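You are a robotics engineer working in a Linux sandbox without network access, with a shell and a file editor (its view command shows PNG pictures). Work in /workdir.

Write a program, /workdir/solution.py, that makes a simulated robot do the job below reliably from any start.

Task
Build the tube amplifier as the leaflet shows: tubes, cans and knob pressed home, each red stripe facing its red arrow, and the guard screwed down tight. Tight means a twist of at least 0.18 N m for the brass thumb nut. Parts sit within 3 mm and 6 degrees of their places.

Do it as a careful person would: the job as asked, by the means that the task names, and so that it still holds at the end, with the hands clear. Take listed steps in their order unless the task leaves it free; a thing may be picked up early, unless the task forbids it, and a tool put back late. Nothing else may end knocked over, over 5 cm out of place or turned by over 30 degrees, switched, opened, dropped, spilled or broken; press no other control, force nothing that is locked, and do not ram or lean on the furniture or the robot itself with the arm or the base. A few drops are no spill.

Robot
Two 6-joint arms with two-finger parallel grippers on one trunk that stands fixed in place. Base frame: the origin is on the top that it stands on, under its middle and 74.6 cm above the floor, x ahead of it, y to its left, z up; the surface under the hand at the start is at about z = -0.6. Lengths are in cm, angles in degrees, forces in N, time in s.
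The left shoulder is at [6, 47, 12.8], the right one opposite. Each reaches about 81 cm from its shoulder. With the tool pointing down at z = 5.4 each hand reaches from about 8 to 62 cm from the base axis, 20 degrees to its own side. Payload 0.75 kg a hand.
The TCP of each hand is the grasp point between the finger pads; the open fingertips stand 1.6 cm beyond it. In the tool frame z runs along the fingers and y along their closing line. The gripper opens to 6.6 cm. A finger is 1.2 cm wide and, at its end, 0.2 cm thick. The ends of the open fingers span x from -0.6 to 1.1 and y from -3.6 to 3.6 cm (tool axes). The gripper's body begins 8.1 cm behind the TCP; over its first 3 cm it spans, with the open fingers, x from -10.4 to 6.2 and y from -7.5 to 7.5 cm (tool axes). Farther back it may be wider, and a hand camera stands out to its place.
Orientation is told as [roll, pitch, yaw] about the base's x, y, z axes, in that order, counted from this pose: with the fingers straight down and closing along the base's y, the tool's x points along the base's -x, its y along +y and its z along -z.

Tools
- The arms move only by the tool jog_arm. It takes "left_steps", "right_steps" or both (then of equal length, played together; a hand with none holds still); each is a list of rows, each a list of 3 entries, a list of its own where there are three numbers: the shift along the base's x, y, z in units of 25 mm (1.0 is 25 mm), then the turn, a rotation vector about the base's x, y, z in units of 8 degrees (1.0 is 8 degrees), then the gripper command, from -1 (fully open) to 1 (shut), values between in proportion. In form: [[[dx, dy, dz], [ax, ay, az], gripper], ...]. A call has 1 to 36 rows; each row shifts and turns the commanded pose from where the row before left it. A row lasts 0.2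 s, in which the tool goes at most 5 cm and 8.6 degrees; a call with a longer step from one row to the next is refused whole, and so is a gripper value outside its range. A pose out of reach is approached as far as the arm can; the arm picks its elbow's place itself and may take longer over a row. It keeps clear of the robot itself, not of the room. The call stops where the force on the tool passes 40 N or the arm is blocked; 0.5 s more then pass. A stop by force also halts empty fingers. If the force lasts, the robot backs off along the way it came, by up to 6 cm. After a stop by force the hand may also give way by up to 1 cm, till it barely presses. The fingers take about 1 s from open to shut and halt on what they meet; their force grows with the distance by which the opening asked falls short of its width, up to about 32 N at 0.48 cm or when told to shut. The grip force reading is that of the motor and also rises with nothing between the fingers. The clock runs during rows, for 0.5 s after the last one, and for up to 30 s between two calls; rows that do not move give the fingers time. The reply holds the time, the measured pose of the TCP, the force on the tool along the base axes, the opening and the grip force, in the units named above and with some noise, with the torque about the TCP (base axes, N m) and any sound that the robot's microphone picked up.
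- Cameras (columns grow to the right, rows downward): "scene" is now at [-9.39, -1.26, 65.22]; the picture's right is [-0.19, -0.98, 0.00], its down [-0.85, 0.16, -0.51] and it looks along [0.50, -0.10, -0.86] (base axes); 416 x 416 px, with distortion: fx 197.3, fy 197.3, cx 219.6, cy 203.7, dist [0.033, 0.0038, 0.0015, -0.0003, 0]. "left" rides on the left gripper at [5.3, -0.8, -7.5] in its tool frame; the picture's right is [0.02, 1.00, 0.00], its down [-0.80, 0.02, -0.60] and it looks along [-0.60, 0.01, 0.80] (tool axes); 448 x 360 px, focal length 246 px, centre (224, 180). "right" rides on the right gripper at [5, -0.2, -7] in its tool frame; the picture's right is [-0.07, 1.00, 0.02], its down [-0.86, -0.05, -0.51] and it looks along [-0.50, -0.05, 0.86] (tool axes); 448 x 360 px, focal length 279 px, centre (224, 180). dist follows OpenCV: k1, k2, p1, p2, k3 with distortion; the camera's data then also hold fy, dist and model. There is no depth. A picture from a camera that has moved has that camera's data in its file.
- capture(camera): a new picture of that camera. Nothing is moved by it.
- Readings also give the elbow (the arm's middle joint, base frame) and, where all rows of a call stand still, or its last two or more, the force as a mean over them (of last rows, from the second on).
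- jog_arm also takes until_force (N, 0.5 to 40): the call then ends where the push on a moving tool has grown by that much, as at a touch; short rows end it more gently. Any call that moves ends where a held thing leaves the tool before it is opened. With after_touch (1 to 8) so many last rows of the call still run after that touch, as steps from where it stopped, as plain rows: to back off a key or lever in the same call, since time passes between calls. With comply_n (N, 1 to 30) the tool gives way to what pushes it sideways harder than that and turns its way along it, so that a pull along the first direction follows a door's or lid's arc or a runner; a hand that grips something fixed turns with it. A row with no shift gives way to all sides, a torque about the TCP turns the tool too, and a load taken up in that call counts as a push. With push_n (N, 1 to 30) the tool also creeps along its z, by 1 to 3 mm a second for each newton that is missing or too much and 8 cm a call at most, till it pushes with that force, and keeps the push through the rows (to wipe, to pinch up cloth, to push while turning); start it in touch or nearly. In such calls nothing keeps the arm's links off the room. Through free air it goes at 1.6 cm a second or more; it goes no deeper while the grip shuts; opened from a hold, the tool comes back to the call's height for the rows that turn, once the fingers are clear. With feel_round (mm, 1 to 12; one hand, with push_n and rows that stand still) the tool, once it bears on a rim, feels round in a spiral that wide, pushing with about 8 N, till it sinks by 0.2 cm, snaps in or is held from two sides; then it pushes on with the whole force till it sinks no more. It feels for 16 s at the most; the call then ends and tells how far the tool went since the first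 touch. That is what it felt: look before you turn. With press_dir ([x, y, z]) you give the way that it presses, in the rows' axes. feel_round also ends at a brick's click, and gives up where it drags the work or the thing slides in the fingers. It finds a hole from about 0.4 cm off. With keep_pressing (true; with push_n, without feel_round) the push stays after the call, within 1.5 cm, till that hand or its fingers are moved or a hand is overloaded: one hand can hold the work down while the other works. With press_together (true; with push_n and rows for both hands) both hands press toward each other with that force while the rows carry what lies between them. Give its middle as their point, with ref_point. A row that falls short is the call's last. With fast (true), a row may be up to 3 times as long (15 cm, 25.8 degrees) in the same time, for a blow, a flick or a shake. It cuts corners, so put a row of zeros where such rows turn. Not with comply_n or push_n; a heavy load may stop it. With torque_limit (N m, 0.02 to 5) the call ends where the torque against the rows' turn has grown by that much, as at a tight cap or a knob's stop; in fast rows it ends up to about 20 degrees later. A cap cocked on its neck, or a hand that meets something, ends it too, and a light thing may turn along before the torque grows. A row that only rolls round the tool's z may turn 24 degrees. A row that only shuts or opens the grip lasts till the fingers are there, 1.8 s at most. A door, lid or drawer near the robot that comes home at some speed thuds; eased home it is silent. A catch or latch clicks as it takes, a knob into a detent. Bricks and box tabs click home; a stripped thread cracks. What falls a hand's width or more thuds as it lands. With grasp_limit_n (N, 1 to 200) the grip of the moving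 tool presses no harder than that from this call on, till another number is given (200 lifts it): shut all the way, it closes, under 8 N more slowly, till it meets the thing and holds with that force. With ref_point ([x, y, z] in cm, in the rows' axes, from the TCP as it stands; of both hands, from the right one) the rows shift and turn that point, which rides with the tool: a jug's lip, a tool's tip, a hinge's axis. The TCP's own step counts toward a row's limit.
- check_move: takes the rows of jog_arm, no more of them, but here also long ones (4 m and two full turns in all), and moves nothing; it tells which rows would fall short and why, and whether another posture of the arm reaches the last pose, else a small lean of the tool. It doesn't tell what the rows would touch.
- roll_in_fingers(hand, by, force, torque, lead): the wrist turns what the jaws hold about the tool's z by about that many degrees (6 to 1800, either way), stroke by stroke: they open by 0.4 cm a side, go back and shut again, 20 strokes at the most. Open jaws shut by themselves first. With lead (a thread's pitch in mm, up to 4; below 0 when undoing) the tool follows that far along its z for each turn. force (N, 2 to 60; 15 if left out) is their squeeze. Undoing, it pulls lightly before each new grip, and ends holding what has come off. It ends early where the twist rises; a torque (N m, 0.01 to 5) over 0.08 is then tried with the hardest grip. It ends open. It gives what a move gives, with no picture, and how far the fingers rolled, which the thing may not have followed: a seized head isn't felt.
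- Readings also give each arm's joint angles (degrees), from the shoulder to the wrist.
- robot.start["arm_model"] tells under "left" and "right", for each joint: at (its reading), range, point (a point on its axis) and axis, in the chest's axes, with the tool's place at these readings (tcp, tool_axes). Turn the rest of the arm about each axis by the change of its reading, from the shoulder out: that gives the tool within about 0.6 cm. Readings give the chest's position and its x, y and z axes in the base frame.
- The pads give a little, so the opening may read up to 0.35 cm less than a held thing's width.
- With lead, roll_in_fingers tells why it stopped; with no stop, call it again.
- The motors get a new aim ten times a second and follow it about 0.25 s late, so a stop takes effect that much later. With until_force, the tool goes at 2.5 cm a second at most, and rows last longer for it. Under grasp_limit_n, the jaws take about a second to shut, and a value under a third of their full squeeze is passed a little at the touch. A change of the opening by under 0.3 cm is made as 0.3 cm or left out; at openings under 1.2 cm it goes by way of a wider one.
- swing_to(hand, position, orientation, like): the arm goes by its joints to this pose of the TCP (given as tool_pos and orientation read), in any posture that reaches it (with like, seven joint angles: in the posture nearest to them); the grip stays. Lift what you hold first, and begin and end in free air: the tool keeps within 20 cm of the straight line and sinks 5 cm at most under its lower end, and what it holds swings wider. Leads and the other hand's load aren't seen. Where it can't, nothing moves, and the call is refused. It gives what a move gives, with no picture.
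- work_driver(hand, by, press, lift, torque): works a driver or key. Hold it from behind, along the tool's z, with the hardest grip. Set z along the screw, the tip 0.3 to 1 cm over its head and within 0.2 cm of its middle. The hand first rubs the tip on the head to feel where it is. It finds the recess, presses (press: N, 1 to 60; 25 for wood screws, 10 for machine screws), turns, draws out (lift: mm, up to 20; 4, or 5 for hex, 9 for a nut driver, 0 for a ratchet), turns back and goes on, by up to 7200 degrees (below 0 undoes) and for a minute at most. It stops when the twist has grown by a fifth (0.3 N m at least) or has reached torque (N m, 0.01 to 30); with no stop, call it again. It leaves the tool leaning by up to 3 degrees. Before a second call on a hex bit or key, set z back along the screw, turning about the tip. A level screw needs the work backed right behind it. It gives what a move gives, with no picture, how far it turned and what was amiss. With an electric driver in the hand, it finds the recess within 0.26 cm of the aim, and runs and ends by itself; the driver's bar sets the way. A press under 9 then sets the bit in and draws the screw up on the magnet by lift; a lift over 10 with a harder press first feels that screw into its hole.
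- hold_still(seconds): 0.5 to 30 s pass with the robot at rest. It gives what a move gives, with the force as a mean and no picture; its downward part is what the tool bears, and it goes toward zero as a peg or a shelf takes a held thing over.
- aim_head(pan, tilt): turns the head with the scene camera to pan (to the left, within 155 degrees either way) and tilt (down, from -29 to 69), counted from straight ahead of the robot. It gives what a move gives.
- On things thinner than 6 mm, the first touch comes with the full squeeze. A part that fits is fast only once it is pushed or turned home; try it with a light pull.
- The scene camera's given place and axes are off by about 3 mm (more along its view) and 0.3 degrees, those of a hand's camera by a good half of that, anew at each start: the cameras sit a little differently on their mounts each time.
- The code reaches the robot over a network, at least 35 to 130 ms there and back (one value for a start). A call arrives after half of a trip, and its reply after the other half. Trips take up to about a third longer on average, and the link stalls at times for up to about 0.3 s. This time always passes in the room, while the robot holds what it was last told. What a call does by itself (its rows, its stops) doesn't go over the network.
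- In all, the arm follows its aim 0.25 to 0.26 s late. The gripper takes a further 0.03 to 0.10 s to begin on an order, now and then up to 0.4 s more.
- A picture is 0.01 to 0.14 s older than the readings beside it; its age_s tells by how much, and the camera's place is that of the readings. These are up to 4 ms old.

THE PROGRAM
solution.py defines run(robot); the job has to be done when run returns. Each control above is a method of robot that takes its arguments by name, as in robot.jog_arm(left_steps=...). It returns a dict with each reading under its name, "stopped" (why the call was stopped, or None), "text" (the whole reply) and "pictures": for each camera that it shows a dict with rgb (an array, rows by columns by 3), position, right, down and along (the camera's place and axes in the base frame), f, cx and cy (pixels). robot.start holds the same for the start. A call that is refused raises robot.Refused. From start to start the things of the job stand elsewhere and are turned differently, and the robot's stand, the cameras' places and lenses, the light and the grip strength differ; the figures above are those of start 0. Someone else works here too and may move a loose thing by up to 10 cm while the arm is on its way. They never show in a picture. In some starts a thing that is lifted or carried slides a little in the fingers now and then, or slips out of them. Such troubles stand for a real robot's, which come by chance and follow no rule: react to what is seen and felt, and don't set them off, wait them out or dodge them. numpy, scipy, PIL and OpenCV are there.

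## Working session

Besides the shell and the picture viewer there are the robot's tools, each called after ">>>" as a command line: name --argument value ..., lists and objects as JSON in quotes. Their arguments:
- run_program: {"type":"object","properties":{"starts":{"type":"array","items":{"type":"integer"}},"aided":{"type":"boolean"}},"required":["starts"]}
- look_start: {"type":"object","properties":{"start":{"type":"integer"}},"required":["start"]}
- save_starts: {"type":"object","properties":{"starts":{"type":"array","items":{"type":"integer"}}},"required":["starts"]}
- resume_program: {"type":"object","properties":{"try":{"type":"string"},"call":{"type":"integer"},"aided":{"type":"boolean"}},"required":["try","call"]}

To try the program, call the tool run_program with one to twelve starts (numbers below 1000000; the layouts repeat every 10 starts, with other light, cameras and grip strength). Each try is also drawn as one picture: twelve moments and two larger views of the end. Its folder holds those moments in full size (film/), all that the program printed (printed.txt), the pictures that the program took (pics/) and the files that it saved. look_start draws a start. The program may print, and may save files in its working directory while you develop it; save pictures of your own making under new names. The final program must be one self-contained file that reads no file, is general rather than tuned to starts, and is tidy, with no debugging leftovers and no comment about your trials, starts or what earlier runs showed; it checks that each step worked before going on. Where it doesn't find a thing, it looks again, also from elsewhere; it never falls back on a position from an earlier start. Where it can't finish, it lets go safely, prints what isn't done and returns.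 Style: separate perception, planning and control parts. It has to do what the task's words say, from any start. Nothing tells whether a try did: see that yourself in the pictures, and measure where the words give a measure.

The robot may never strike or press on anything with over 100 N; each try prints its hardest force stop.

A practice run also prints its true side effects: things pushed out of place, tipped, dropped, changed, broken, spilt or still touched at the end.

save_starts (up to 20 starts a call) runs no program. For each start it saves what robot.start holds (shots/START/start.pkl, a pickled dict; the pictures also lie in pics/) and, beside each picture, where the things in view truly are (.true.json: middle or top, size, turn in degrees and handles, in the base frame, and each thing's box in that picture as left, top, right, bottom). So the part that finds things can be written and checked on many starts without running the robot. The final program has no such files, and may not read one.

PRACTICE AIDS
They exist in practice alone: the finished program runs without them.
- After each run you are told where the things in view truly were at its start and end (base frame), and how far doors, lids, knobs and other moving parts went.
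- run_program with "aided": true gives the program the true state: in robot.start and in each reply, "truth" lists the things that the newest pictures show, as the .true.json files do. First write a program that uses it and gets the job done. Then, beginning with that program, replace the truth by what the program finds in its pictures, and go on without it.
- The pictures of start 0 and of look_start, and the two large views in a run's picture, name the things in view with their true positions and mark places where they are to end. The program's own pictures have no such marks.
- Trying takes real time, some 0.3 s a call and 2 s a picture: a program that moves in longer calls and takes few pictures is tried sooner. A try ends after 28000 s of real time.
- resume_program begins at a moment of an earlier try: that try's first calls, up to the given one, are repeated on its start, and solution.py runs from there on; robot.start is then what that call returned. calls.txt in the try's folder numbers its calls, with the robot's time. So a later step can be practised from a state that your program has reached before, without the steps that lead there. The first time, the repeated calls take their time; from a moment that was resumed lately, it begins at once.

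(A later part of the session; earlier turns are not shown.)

View /tmp/m.png

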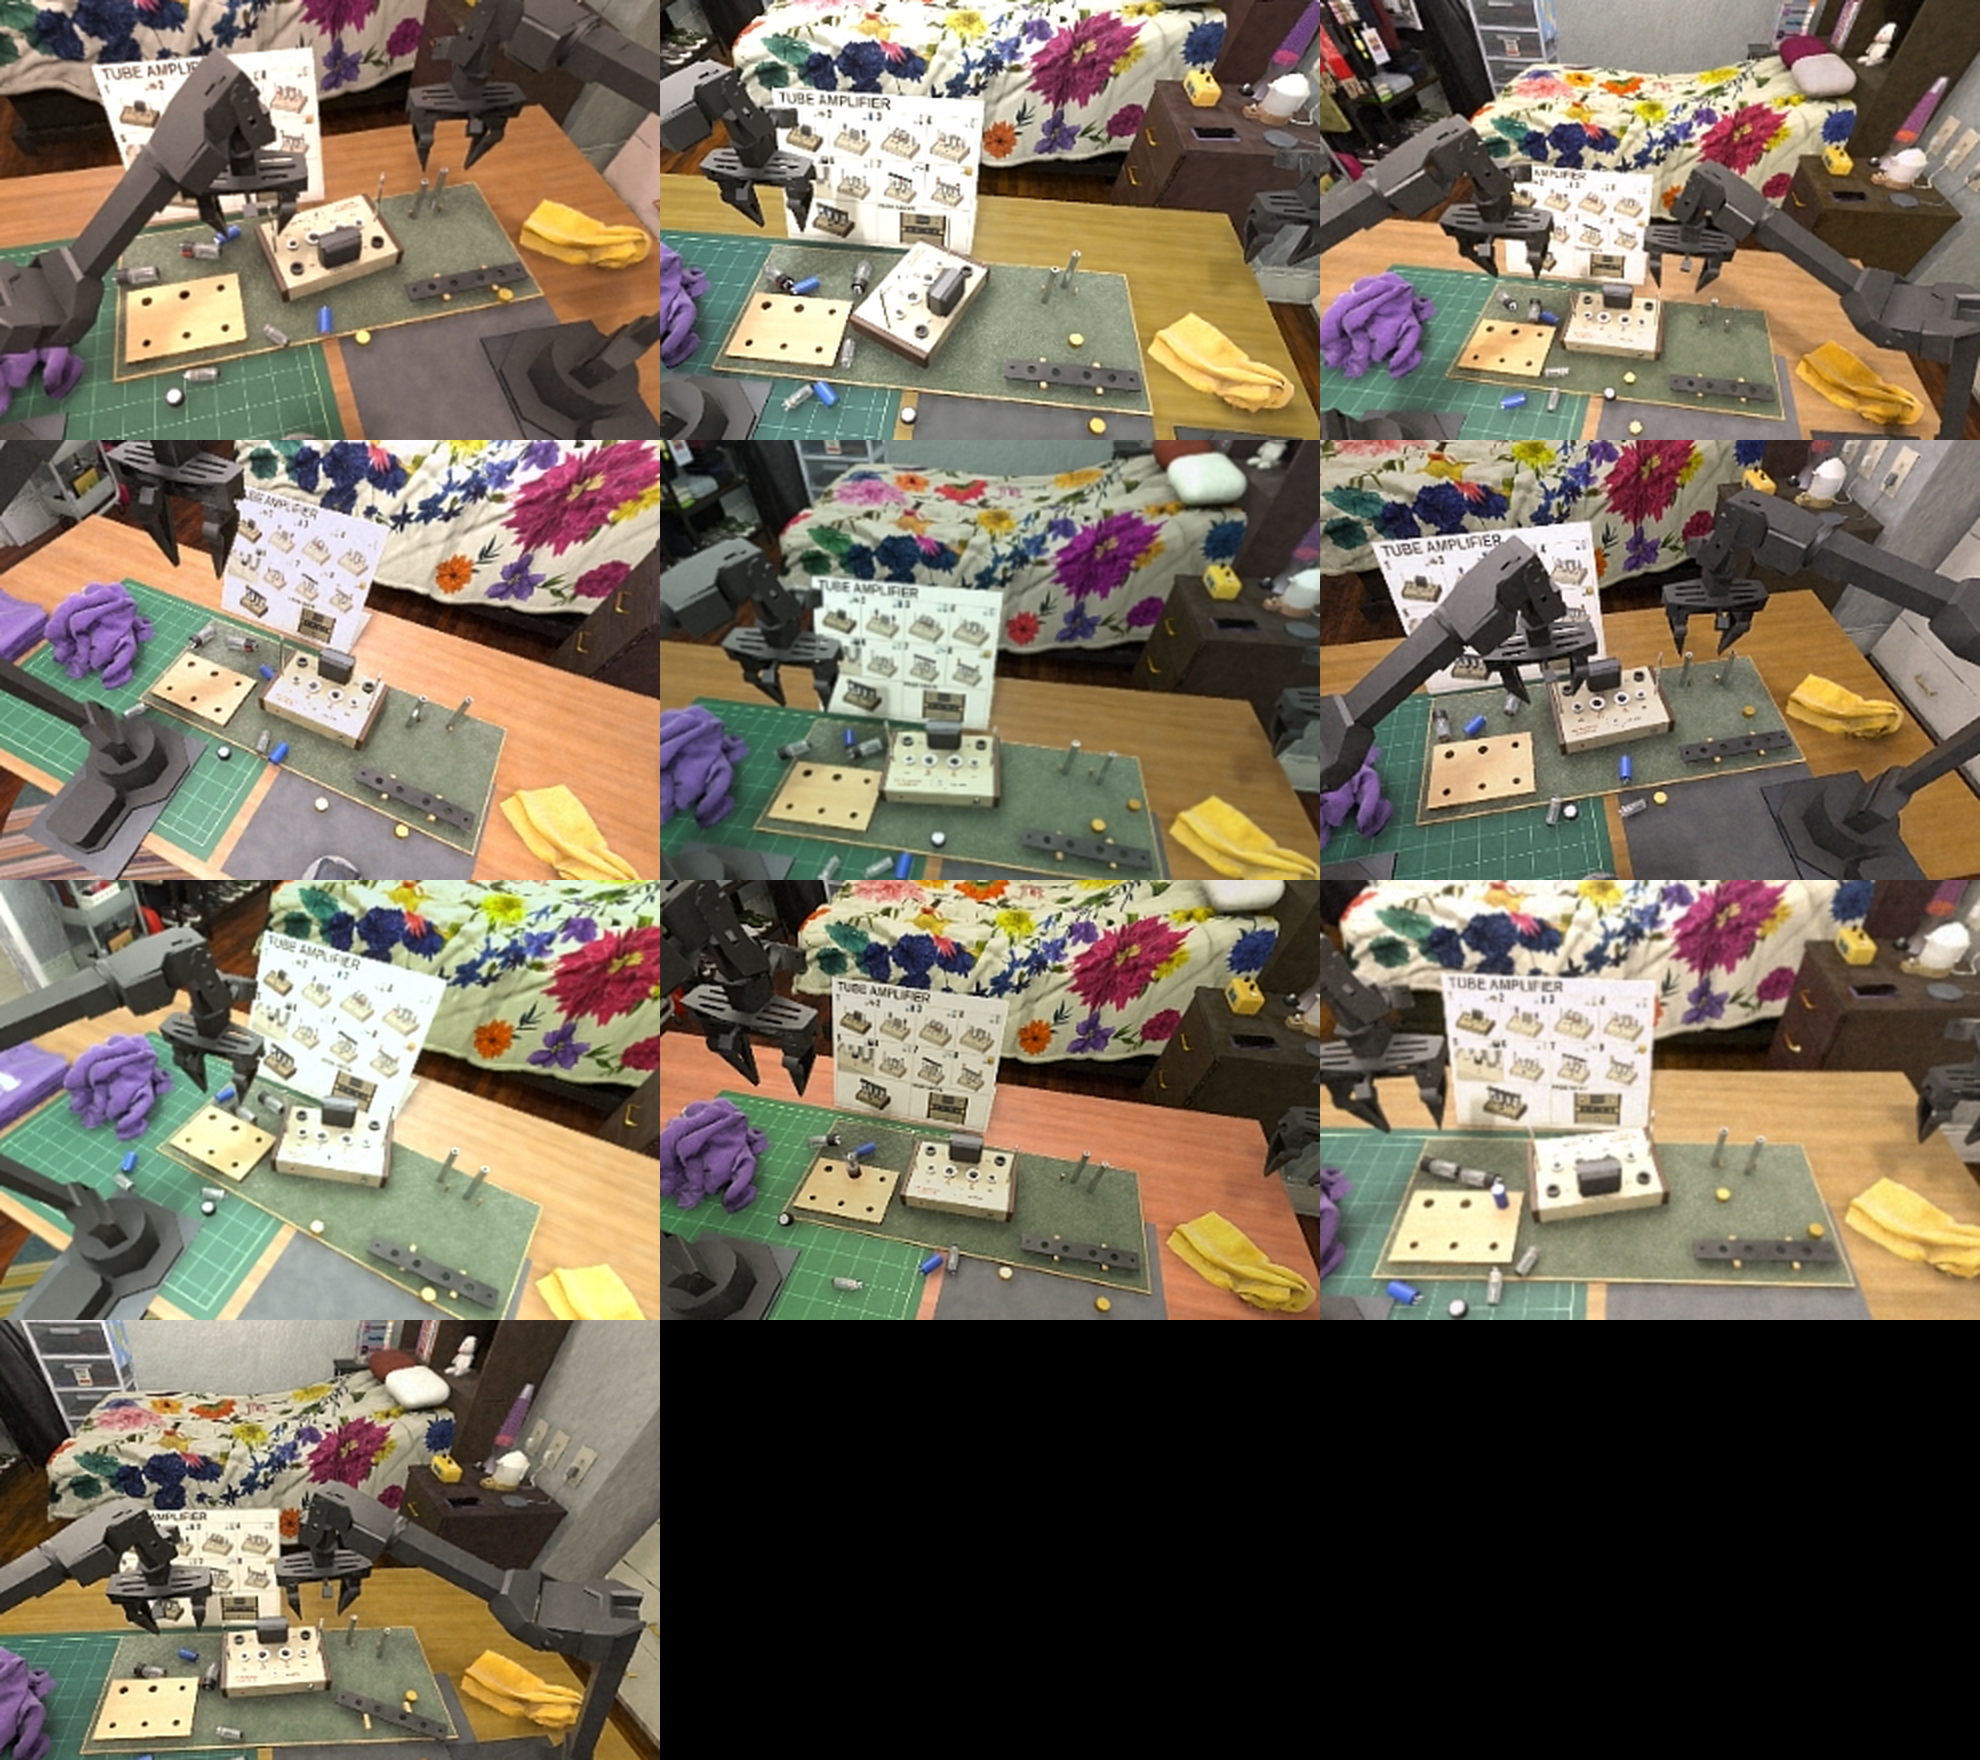

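>>> look_start --start 4

```text
clock: 0.0
left_tool_pos: [30.88, 31.92, 27.5]
left_orientation: [0.3, 0.5, 0.0]
left_force: [-0.1, -0.7, -0.1]
left_ft_torque: [0.02, -0.03, -0.03]
left_opening: 6.61
left_grip_force: 0.1
left_joint angles: [31.2, -12.0, 0.0, 94.2, 0.0, 98.4, 31.1]
left_elbow: [5.6, 47.21, 43.4]
right_tool_pos: [39.54, -46.91, 20.33]
right_orientation: [0.1, 0.7, 0.0]
right_force: [-0.5, 0.4, -0.4]
right_ft_torque: [0.0, 0.04, 0.02]
right_opening: 6.61
right_grip_force: 0.0
right_joint angles: [0.1, -3.8, 0.0, 99.2, 0.1, 85.4, 0.1]
right_elbow: [9.89, -46.98, 43.09]
chest position: [-0.02, -0.01, 12.81]
chest axes: [[1.0, 0.0, 0.0], [0.0, 1.0, 0.0], [0.0, 0.0, 1.0]]
head pan, tilt: [9.3, 50.6]
pictures: runs/002_start4/pics/000_scene.png, runs/002_start4/pics/000_right.png, runs/002_start4/pics/000_left.png
```

```bash
cd /workdir && python3 -c "
import pickle
for s in range(20):
    d=pickle.load(open(f'shots/{s}/start.pkl','rb'))
    print(s,d['left_tool_pos'],d['left_orientation'],d['right_tool_pos'],d['right_orientation'],d['chest position'],d['head pan, tilt'],d['arm_model']['left']['point'][1],d['arm_model']['right']['point'][1],d['pictures']['scene']['position'],[ (p['f'],p['rgb'].shape[:2], 'dist' in p) for p in d['pictures'].values()])
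"
python3 -c "
from PIL import Image
W=Image.new('RGB',(4*448,5*360))
for s in range(10):
  for k,c in enumerate(['left','right']):
    im=Image.open(f'shots/{s}/pics/000_{c}.png')
    W.paste(im,(((s%2)*2+k)*448,(s//2)*360))
W.save('/tmp/m.png')
"
```

```text
0 [29.01, 1.13, 24.51] [0.7, 0.3, 0.0] [36.74, -29.48, 24.63] [-0.4, 0.5, 0.0] [0.01, 0.02, 12.79] [-10.8, 59.4] [6.0, 47.0, 0.0] [6.0, -47.0, 0.0] [-9.39 -1.26 65.22] [(197.3, (416, 416), True), (279.2, (360, 448), False), (245.9, (360, 448), False)]
1 [33.94, 32.08, 24.86] [0.3, 0.4, 0.1] [39.52, -46.93, 20.32] [0.0, 0.8, 0.0] [0.01, 0.01, 12.8] [6.3, 55.9] [6.0, 47.0, 0.0] [6.0, -47.0, 0.0] [-8.93  0.79 65.64] [(191.5, (416, 416), True), (244.4, (360, 448), False), (254.3, (360, 448), False)]
2 [28.67, 20.91, 31.41] [0.5, 0.3, 0.0] [34.62, -7.54, 24.27] [-0.8, 0.5, 0.0] [0.01, -0.01, 12.8] [2.7, 49.6] [6.0, 47.0, 0.0] [6.0, -47.0, 0.0] [-8.27  0.37 66.46] [(160.0, (416, 416), True), (227.6, (360, 448), False), (244.9, (360, 448), False)]
3 [25.12, 33.48, 37.48] [0.2, 0.4, -0.1] [39.54, -46.99, 20.43] [-0.1, 0.6, -0.1] [0.01, -0.01, 12.81] [25.3, 62.0] [6.0, 47.0, 0.0] [6.0, -47.0, 0.0] [-10.19   2.75  64.92] [(167.6, (416, 416), True), (252.9, (360, 448), False), (230.6, (360, 448), False)]
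4 [30.88, 31.92, 27.5] [0.3, 0.5, 0.0] [39.54, -46.91, 20.33] [0.1, 0.7, 0.0] [-0.02, -0.01, 12.81] [9.3, 50.6] [6.0, 47.0, 0.0] [6.0, -47.0, 0.0] [-8.45  1.23 66.33] [(183.8, (416, 416), True), (229.6, (360, 448), False), (252.0, (360, 448), False)]
5 [28.93, 2.59, 24.24] [0.8, 0.4, 0.0] [34.25, -24.03, 24.48] [-0.5, 0.4, 0.1] [-0.01, 0.01, 12.81] [-10.4, 58.4] [6.0, 47.0, 0.0] [6.0, -47.0, 0.0] [-9.26 -1.25 65.35] [(173.7, (416, 416), True), (230.7, (360, 448), False), (254.7, (360, 448), False)]
6 [29.46, 34.23, 25.03] [0.4, 0.5, 0.0] [30.04, -46.96, 32.59] [0.1, 0.4, -0.1] [-0.0, -0.02, 12.79] [23.7, 57.5] [6.0, 47.0, 0.0] [6.0, -47.0, 0.0] [-9.64  2.79 65.45] [(185.2, (416, 416), True), (242.5, (360, 448), False), (225.0, (360, 448), False)]
7 [26.73, 32.27, 34.37] [0.4, 0.4, 0.0] [39.55, -47.07, 20.35] [-0.2, 0.7, 0.1] [-0.0, -0.0, 12.79] [12.4, 55.6] [6.0, 47.0, 0.0] [6.0, -47.0, 0.0] [-9.02  1.54 65.68] [(177.0, (416, 416), True), (225.4, (360, 448), False), (235.4, (360, 448), False)]
8 [30.2, 28.98, 27.96] [0.2, 0.4, 0.0] [39.52, -47.02, 20.44] [-0.1, 0.6, -0.2] [-0.01, 0.0, 12.79] [3.8, 51.0] [6.0, 47.0, 0.0] [6.0, -47.0, 0.0] [-8.41  0.5  66.27] [(212.7, (416, 416), True), (277.3, (360, 448), False), (225.9, (360, 448), False)]
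9 [32.55, 14.06, 24.69] [0.6, 0.4, -0.1] [33.63, -11.23, 24.61] [-0.5, 0.4, 0.1] [0.02, 0.01, 12.8] [-5.6, 48.1] [6.0, 47.0, 0.0] [6.0, -47.0, 0.0] [-8.17 -0.76 66.66] [(169.6, (416, 416), True), (239.1, (360, 448), False), (245.3, (360, 448), False)]
10 [28.9, 2.65, 24.52] [0.7, 0.4, 0.0] [33.97, -24.49, 24.65] [-0.5, 0.4, 0.1] [0.0, -0.01, 12.78] [-8.8, 58.3] [6.0, 47.0, 0.0] [6.0, -47.0, 0.0] [-9.22 -1.05 65.36] [(187.3, (416, 416), True), (221.5, (360, 448), False), (270.4, (360, 448), False)]
11 [32.57, 39.93, 30.18] [0.2, 0.5, 0.0] [39.53, -46.91, 20.33] [0.0, 0.8, 0.0] [-0.01, -0.02, 12.8] [5.1, 58.8] [6.0, 47.0, 0.0] [6.0, -47.0, 0.0] [-9.22  0.61 65.3 ] [(184.1, (416, 416), True), (238.1, (360, 448), False), (242.3, (360, 448), False)]
12 [33.64, 24.94, 24.49] [0.4, 0.4, 0.0] [35.06, -5.48, 24.55] [-0.2, 0.1, 0.1] [0.0, 0.01, 12.82] [2.1, 48.9] [6.0, 47.0, 0.0] [6.0, -47.0, 0.0] [-8.21  0.28 66.56] [(178.3, (416, 416), True), (230.8, (360, 448), False), (274.3, (360, 448), False)]
13 [31.12, 48.61, 26.58] [-0.1, 0.5, 0.0] [39.58, -47.0, 20.41] [-0.1, 0.6, 0.0] [-0.01, 0.0, 12.81] [24.4, 54.5] [6.0, 47.0, 0.0] [6.0, -47.0, 0.0] [-9.39  3.   65.82] [(177.2, (416, 416), True), (220.5, (360, 448), False), (243.6, (360, 448), False)]
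14 [34.78, 32.55, 24.47] [0.3, 0.5, 0.0] [35.05, -5.54, 24.17] [-0.8, 0.6, 0.0] [0.01, 0.01, 12.81] [10.0, 53.9] [6.0, 47.0, 0.0] [6.0, -47.0, 0.0] [-8.79  1.27 65.9 ] [(172.2, (416, 416), True), (233.5, (360, 448), False), (225.8, (360, 448), False)]
15 [28.34, 6.39, 27.95] [0.8, 0.4, 0.0] [28.56, -21.0, 29.97] [-0.4, 0.4, 0.1] [-0.02, 0.0, 12.81] [-4.8, 54.7] [6.0, 47.0, 0.0] [6.0, -47.0, 0.0] [-8.78 -0.61 65.8 ] [(193.7, (416, 416), True), (268.3, (360, 448), False), (249.0, (360, 448), False)]
16 [40.76, 43.3, 28.13] [0.2, 0.7, 0.0] [30.05, -46.95, 32.59] [0.1, 0.4, -0.1] [0.0, -0.01, 12.8] [23.8, 57.0] [6.0, 47.0, 0.0] [6.0, -47.0, 0.0] [-9.6   2.83 65.51] [(207.2, (416, 416), True), (240.9, (360, 448), False), (228.5, (360, 448), False)]
17 [35.29, 44.26, 27.4] [0.2, 0.7, 0.0] [28.96, -2.35, 24.15] [-0.8, 0.4, 0.0] [-0.0, 0.01, 12.79] [4.4, 51.0] [6.0, 47.0, 0.0] [6.0, -47.0, 0.0] [-8.41  0.58 66.28] [(156.2, (416, 416), True), (239.4, (360, 448), False), (260.9, (360, 448), False)]
18 [30.7, 28.49, 30.44] [0.2, 0.4, 0.1] [28.83, -3.18, 24.63] [-0.7, 0.4, 0.1] [-0.02, -0.01, 12.81] [5.7, 55.3] [6.0, 47.0, 0.0] [6.0, -47.0, 0.0] [-8.85  0.72 65.72] [(167.8, (416, 416), True), (269.0, (360, 448), False), (223.4, (360, 448), False)]
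19 [30.52, 18.02, 24.72] [0.6, 0.4, -0.1] [34.55, -8.04, 24.59] [-0.7, 0.4, 0.1] [0.01, -0.0, 12.8] [-2.2, 54.8] [6.0, 47.0, 0.0] [6.0, -47.0, 0.0] [-8.77 -0.29 65.78] [(168.1, (416, 416), True), (268.9, (360, 448), False), (245.5, (360, 448), False)]
```

View /tmp/m.png

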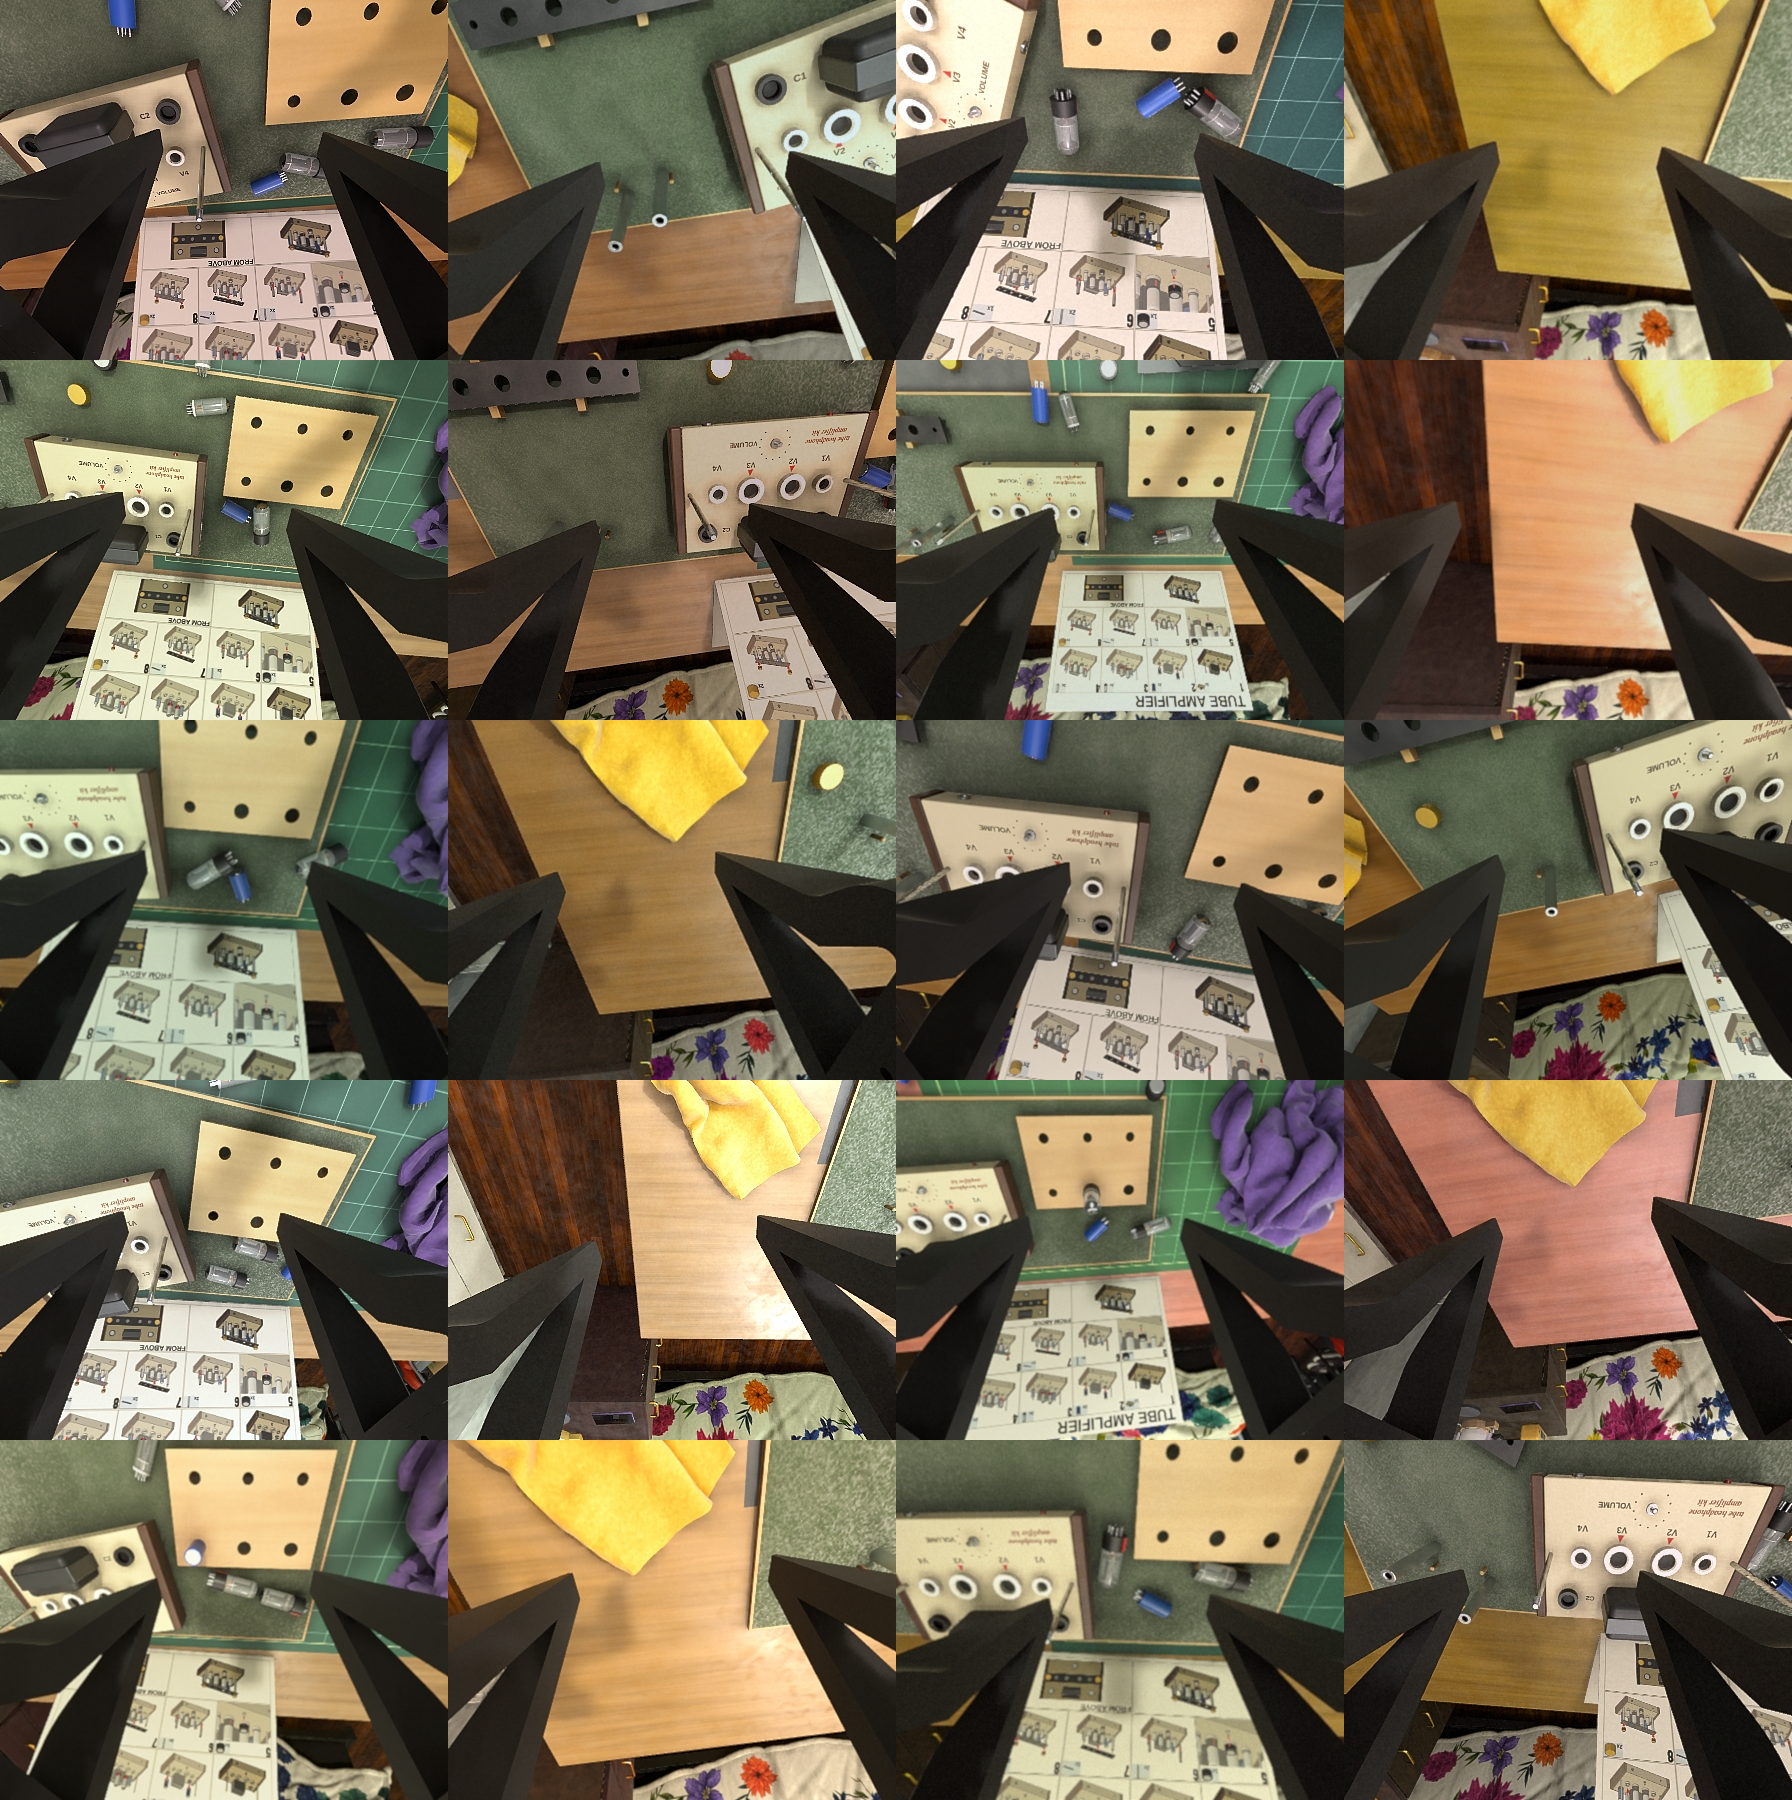

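```bash
mkdir -p /workdir/dev && cd /workdir && cat > dev/base.py <<'EOF'
import numpy as np, time, pickle, os, sys
import cv2
from scipy.spatial.transform import Rotation as Rot

R_DOWN = np.diag([-1.0, 1.0, -1.0])
def rot(axis, deg):
    a = np.asarray(axis, float)
    return Rot.from_rotvec(a / np.linalg.norm(a) * np.radians(deg)).as_matrix()
X, Y, Z = np.eye(3)
def rpy2R(rpy): return Rot.from_euler('xyz', rpy, degrees=True).as_matrix() @ R_DOWN
def R2rpy(R): return Rot.from_matrix(R @ R_DOWN).as_euler('xyz', degrees=True)
def rotvec(R): return np.degrees(Rot.from_matrix(R).as_rotvec())

class Rig:
    def __init__(s, robot):
        s.r = robot; s.last = robot.start
        s.grip = {h: -1.0 for h in ('left', 'right')}
        s.cmd = {h: s.pose(h) for h in s.grip}
        s.log = []
    def pose(s, h):
        return np.array(s.last[h + '_tool_pos']), rpy2R(s.last[h + '_orientation'])
    def move(s, h, p, R=None, step=3.0, turn=7.0, grip=None, still=0, **kw):
        p0, R0 = s.cmd[h]
        if R is None: R = R0
        if grip is not None: s.grip[h] = grip
        d = np.asarray(p, float) - p0; w = rotvec(R @ R0.T)
        n = int(max(1, np.ceil(np.linalg.norm(d) / step), np.ceil(np.linalg.norm(w) / turn)))
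        rows = [[(d / n / 2.5).tolist(), (w / n / 8).tolist(), s.grip[h]]] * n + [[[0,0,0],[0,0,0],s.grip[h]]] * still
        while rows:
            t = time.time()
            s.last = s.r.jog_arm(**{h + '_steps': rows[:36]}, **kw); rows = rows[36:]
        s.cmd[h] = (np.asarray(p, float), R)
        l = s.last
        print(h, 'cmd', np.round(p, 2), np.round(R2rpy(R), 1), '->', l[h + '_tool_pos'], l[h + '_orientation'], 'F', l[h + '_force'], 'q', l[h+'_joint angles'], l['stopped'], list(l.get('pictures', {})), 'clk', l['clock'], '%.2f' % (time.time() - t))
        return l
    def snap(s, cam, tag=''):
        t = time.time()
        r = s.r.capture(camera=cam)
        s.log.append(dict(tag=tag, cam=cam, reply=r, last={k: v for k, v in s.last.items() if k != 'pictures'}))
        print('snap', len(s.log) - 1, cam, tag, '%.2f' % (time.time() - t))
        return r
    def save(s, name='log.pkl'):
        pickle.dump(s.log, open(name, 'wb'))
EOF
cat > dev/e1.py <<'EOF'
def run(robot):
    print(os.getcwd(), os.listdir('.'), os.path.exists('/workdir/dev'), sys.path, os.cpu_count())
    g = Rig(robot)
    print([t['name'] for t in robot.start.get('truth', [])])
    h = 'left'
    r = g.move(h, [35, 30, 27], rpy2R([0, -20, -20]))
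    print(r['text']); print(r.keys())
    r = g.snap(h); print(r['text']); print(r.keys())
    for z, x in [(24, 56), (16, 52), (9, 49)]:
        for y in ([41, 31, 21, 11] if z != 16 else [11, 21, 31, 41]):
            if z < 20 and y < 35: zz = z + 7; pit = -15
            else: zz = z; pit = -25
            if z == 9: zz = 22; pit = 5; x = 52
            g.move(h, [x + (4 if z > 20 else 2), y, zz], rpy2R([0, pit, 0]))
            g.snap(h)
    g.save()
EOF
cat dev/base.py dev/e1.py > solution.py
```

```text
(no output)
```

>>> run_program --starts '[4]' --aided true

```text
start 4: the program ran to its end; ended at 19 s after 26 calls; force stops 0; side effects: none; picture: runs/003_start4/film.png
truly, at the start (base frame, cm): amplifier chassis middle [40.2, 12.2, 8.4], turned -85.0 degrees; guard pillar middle [45.1, -14.6, 5.2], turned -15.0 degrees; guard pillar middle [43.5, -21.6, 5.2], turned -178.0 degrees; tube guard middle [26.5, -17.4, 1.8], turned 88.0 degrees; large vacuum tube middle [43.9, 31.0, 1.7], turned 31.0 degrees; large vacuum tube middle [41.0, 47.1, 1.6], turned 131.0 degrees; small vacuum tube middle [17.2, 19.8, 0.3], turned -140.0 degrees; small vacuum tube middle [15.2, 28.8, 0.3], turned -14.0 degrees; capacitor can middle [46.4, 35.9, 1.5], turned -68.0 degrees; capacitor can middle [18.1, 15.4, 0.5], turned -1.0 degrees; brass thumb nut middle [38.2, -28.1, 1.0], turned -40.0 degrees; brass thumb nut middle [32.1, -20.4, 1.0], turned 139.0 degrees; volume knob middle [24.0, 10.1, 1.1], turned 81.0 degrees; duster middle [30.9, -48.2, 0.8], its own corners [[25.2, -46.2, 0.5], [25.8, -54.3, -0.6], [39.0, -41.7, -0.6], [33.7, -34.5, -0.5]], 32% lying open; amplifier project board middle [36.9, 7.7, 0.7], turned -90.0 degrees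; amplifier leaflet middle [66.2, 25.9, 13.0], turned -90.0 degrees
truly, at the end (base frame, cm): amplifier chassis middle [40.2, 12.2, 8.4], turned -85.0 degrees; guard pillar middle [45.1, -14.6, 5.2], turned -15.0 degrees; guard pillar middle [43.5, -21.6, 5.2], turned -178.0 degrees; tube guard middle [26.5, -17.4, 1.8], turned 88.0 degrees; large vacuum tube middle [43.9, 31.0, 1.7], turned 31.0 degrees; large vacuum tube middle [41.0, 47.1, 1.6], turned 131.0 degrees; small vacuum tube middle [17.2, 19.8, 0.3], turned -140.0 degrees; small vacuum tube middle [15.2, 28.8, 0.3], turned -14.0 degrees; capacitor can middle [46.4, 35.9, 1.5], turned -68.0 degrees; capacitor can middle [18.1, 15.4, 0.5], turned -1.0 degrees; brass thumb nut middle [38.2, -28.1, 1.0], turned -40.0 degrees; brass thumb nut middle [32.1, -20.4, 1.0], turned 139.0 degrees; volume knob middle [24.0, 10.1, 1.1], turned 81.0 degrees; amplifier leaflet middle [66.2, 25.9, 13.0], turned -90.0 degrees; duster middle [30.9, -48.2, 0.8], its own corners [[25.2, -46.2, 0.5], [25.8, -54.3, -0.6], [39.0, -41.7, -0.6], [33.7, -34.5, -0.5]], 32% lying open; amplifier project board middle [36.9, 7.7, 0.7], turned -90.0 degrees
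ht_force', 'right_ft_torque', 'right_opening', 'right_grip_force', 'right_joint angles', 'right_elbow', "left joints allow a turn about the tool's z of", 'chest position', 'chest axes', 'head pan, tilt', 'truth', 'pictures'])
snap 0 left  0.63
taken
dict_keys(['stopped', 'text', 'taken', 'truth', 'pictures'])
left cmd [60 41 24] [  0. -25.   0.] -> [59.93, 40.92, 23.64] [-0.4, -24.9, -0.2] F [-14.5, 1.6, -7.2] q [7.4, 20.4, 0.0, 64.0, -2.7, 70.9, 7.4] None [] clk 4.3 1.71
snap 1 left  0.39
left cmd [60 31 24] [  0. -25.   0.] -> [60.1, 31.4, 23.62] [-0.3, -24.8, 0.0] F [-15.9, 5.7, -7.3] q [18.7, 26.3, 0.0, 54.6, -7.7, 75.5, 19.0] None [] clk 5.7 0.88
snap 2 left  0.45
left cmd [60 21 24] [  0. -25.   0.] -> [60.06, 21.11, 23.63] [0.0, -24.8, -0.2] F [-17.6, 10.5, -8.3] q [29.5, 41.6, 0.0, 27.9, -11.8, 88.5, 27.2] None [] clk 7.3 0.94
snap 3 left  0.31
left cmd [60 11 24] [  0. -25.   0.] -> [60.04, 19.58, 23.54] [-0.1, -24.9, -0.1] F [-7.0, 5.1, -1.5] q [31.0, 48.6, 0.0, 14.6, -12.4, 94.9, 27.3] None [] clk 8.1 0.54
snap 4 left  0.29
left cmd [54 11 23] [  0. -15.   0.] -> [54.41, 19.56, 20.69] [1.2, -13.8, -0.5] F [20.0, -11.9, 6.4] q [32.5, 36.1, 0.0, 41.3, -8.3, 91.5, 31.1] None [] clk 9.3 0.77
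snap 5 left  0.29
left cmd [54 21 23] [  0. -15.   0.] -> [54.13, 29.15, 21.17] [0.6, -13.5, -0.3] F [13.2, -6.0, 2.1] q [22.5, 22.9, 0.0, 62.4, -5.7, 82.4, 22.3] None [] clk 11.0 1.02
snap 6 left  0.44
left cmd [54 31 23] [  0. -15.   0.] -> [53.97, 39.27, 21.42] [0.1, -13.3, -0.2] F [16.4, -3.6, 3.9] q [10.1, 16.2, 0.0, 72.1, -2.4, 78.7, 10.2] None [] clk 12.4 0.88
snap 7 left  0.29
left cmd [54 41 16] [  0. -25.   0.] -> [53.92, 49.52, 14.68] [-0.7, -23.2, 0.1] F [13.5, -0.3, 0.9] q [-4.0, 10.4, 0.0, 95.4, 2.9, 51.1, -5.4] None [] clk 14.0 1.07
snap 8 left  0.33
left cmd [54 41 22] [0. 5. 0.] -> [53.73, 49.55, 21.69] [-0.7, 4.7, 0.1] F [-18.0, -0.5, -6.8] q [-3.2, 29.6, 0.0, 49.5, 0.5, 105.7, -3.1] None [] clk 15.6 1.03
snap 9 left  0.32
left cmd [54 31 22] [0. 5. 0.] -> [53.69, 39.64, 21.84] [-0.3, 4.9, 0.1] F [-18.3, 2.9, -8.6] q [8.3, 31.1, 0.0, 46.6, 1.1, 107.1, 8.7] None [] clk 17.0 0.89
snap 10 left  0.45
left cmd [54 21 22] [0. 5. 0.] -> [53.92, 29.64, 21.8] [-0.1, 4.9, 0.1] F [-19.9, 6.6, -9.3] q [19.2, 42.0, 0.0, 27.3, 2.0, 115.3, 20.1] None [] clk 18.5 0.91
snap 11 left  0.32
left cmd [54 11 22] [0. 5. 0.] -> [53.96, 27.8, 21.74] [-0.1, 4.9, 0.1] F [-2.2, 1.8, 0.8] q [21.1, 48.3, 0.0, 15.2, 2.2, 121.0, 22.3] None [] clk 19.4 0.64
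snap 12 left  0.31
```

```bash
cd /workdir && ls runs/003_start4 runs/003_start4/* && head -40 runs/003_start4/printed.txt && cat runs/003_start4/calls.txt | head; cat > dev/mont.py <<'EOF'
import sys, glob
from PIL import Image, ImageDraw
import argparse
ap=argparse.ArgumentParser(); ap.add_argument('files',nargs='+'); ap.add_argument('-c',type=int,default=4); ap.add_argument('-s',type=float,default=1); ap.add_argument('-r',action='store_true'); ap.add_argument('--crop',type=int,nargs=4); ap.add_argument('-o',default='/tmp/m.png')
a=ap.parse_args()
ims=[]
for f in a.files:
    im=Image.open(f).convert('RGB')
    if a.crop: im=im.crop(a.crop)
    if a.r: im=im.rotate(180)
    im=im.resize((int(im.width*a.s),int(im.height*a.s)),Image.LANCZOS)
    ImageDraw.Draw(im).text((3,3),f.split('/')[-1][:-4],fill=(255,255,0))
    ims.append(im)
w=max(i.width for i in ims); h=max(i.height for i in ims); c=min(a.c,len(ims))
W=Image.new('RGB',(w*c,h*((len(ims)+c-1)//c)))
for k,im in enumerate(ims): W.paste(im,((k%c)*w,(k//c)*h))
W.save(a.o)
EOF
python3 dev/mont.py -r runs/003_start4/pics/*_left.png
```

```text
runs/003_start4/calls.txt
runs/003_start4/film.png
runs/003_start4/log.pkl
runs/003_start4/printed.txt
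runs/003_start4/solution.py

runs/003_start4:
calls.txt
film
film.png
log.pkl
pics
printed.txt
solution.py

runs/003_start4/film:
00_0s.png
01_0s.png
02_6s.png
03_6s.png
04_6s.png
05_11s.png
06_11s.png
07_17s.png
08_17s.png
09_17s.png
10_19s.png
11_19s.png

runs/003_start4/pics:
000_left.json
000_left.png
000_right.json
000_right.png
000_scene.json
000_scene.png
002_left.json
002_left.png
004_left.json
004_left.png
007_left.json
007_left.png
009_left.json
009_left.png
011_left.json
011_left.png
013_left.json
013_left.png
016_left.json
016_left.png
018_left.json
018_left.png
020_left.json
020_left.png
022_left.json
022_left.png
025_left.json
025_left.png
027_left.json
027_left.png
029_left.json
029_left.png
['amplifier chassis', 'guard pillar', 'guard pillar', 'tube guard', 'large vacuum tube', 'large vacuum tube', 'small vacuum tube', 'small vacuum tube', 'capacitor can', 'capacitor can', 'brass thumb nut', 'brass thumb nut', 'volume knob', 'duster', 'amplifier project board', 'amplifier leaflet']
left cmd [35 30 27] [ -0. -20. -20.] -> [35.2, 29.94, 26.46] [0.0, -18.7, -19.7] F [8.6, -5.6, 6.3] q [32.7, -15.7, 0.0, 101.7, -4.2, 75.7, 13.3] None [] clk 1.6 1.05
clock: 1.6
left_tool_pos: [35.2, 29.94, 26.46]
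left_orientation: [0.0, -18.7, -19.7]
left_force: [8.6, -5.6, 6.3]
left_ft_torque: [0.03, 0.25, 0.0]
left_opening: 6.61
left_grip_force: 0.0
left_joint angles: [32.7, -15.7, 0.0, 101.7, -4.2, 75.7, 13.3]
left_elbow: [4.0, 48.28, 43.3]
right_tool_pos: [39.54, -46.89, 20.33]
right_orientation: [0.1, 0.7, 0.0]
right_force: [-0.2, 0.1, 0.2]
right_ft_torque: [-0.09, 0.17, -0.01]
right_opening: 6.61
right_grip_force: 0.0
right_joint angles: [0.1, -3.8, 0.0, 99.2, 0.1, 85.4, 0.1]
right_elbow: [9.89, -46.98, 43.09]
left joints allow a turn about the tool's z of: [180.0, -160.0]
chest position: [-0.02, -0.01, 12.81]
chest axes: [[1.0, 0.0, 0.0], [0.0, 1.0, 0.0], [0.0, 0.0, 1.0]]
head pan, tilt: [9.3, 50.6]
dict_keys(['stopped', 'text', 'clock', 'left_tool_pos', 'left_orientation', 'left_force', 'left_ft_torque', 'left_opening', 'left_grip_force', 'left_joint angles', 'left_elbow', 'right_tool_pos', 'right_orientation', 'right_force', 'right_ft_torque', 'right_opening', 'right_grip_force', 'right_joint angles', 'right_elbow', "left joints allow a turn about the tool's z of", 'chest position', 'chest axes', 'head pan, tilt', 'truth', 'pictures'])
snap 0 left  0.63
taken
dict_keys(['stopped', 'text', 'taken', 'truth', 'pictures'])
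left cmd [60 41 24] [  0. -25.   0.] -> [59.93, 40.92, 23.64] [-0.4, -24.9, -0.2] F [-14.5, 1.6, -7.2] q [7.4, 20.4, 0.0, 64.0, -2.7, 70.9, 7.4] None [] clk 4.3 1.71
snap 1 left  0.39
left cmd [60 31 24] [  0. -25.   0.] -> [60.1, 31.4, 23.62] [-0.3, -24.8, 0.0] F [-15.9, 5.7, -7.3] q [18.7, 26.3, 0.0, 54.6, -7.7, 75.5, 19.0] None [] clk 5.7 0.88
snap 2 left  0.45
left cmd [60 21 24] [  0. -25.   0.] -> [60.06, 21.11, 23.63] [0.0, -24.8, -0.2] F [-17.6, 10.5, -8.3] q [29.5, 41.6, 0.0, 27.9, -11.8, 88.5, 27.2] None [] clk 7.3 0.94
snap 3 left  0.31
left cmd [60 11 24] [  0. -25.   0.] -> [60.04, 19.58, 23.54] [-0.1, -24.9, -0.1] F [-7.0, 5.1, -1.5] q [31.0, 48.6, 0.0, 14.6, -12.4, 94.9, 27.3] None [] clk 8.1 0.54
snap 4 left  0.29
left cmd [54 11 23] [  0. -15.   0.] -> [54.41, 19.56, 20.69] [1.2, -13.8, -0.5] F [20.0, -11.9, 6.4] q [32.5, 36.1, 0.0, 41.3, -8.3, 91.5, 31.1] None [] clk 9.3 0.77
snap 5 left  0.29
left cmd [54 21 23] [  0. -15.   0.] -> [54.13, 29.15, 21.17] [0.6, -13.5, -0.3] F [13.2, -6.0, 2.1] q [22.5, 22.9, 0.0, 62.4, -5.7, 82.4, 22.3] None [] clk 11.0 1.02
snap 6 left  0.44
1 1.6 s jog_arm
2 1.6 s capture
3 4.3 s jog_arm
4 4.3 s capture
5 5.7 s jog_arm
6 5.8 s capture
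7 7.3 s jog_arm
8 7.3 s capture
9 8.1 s jog_arm
10 8.2 s capture
```

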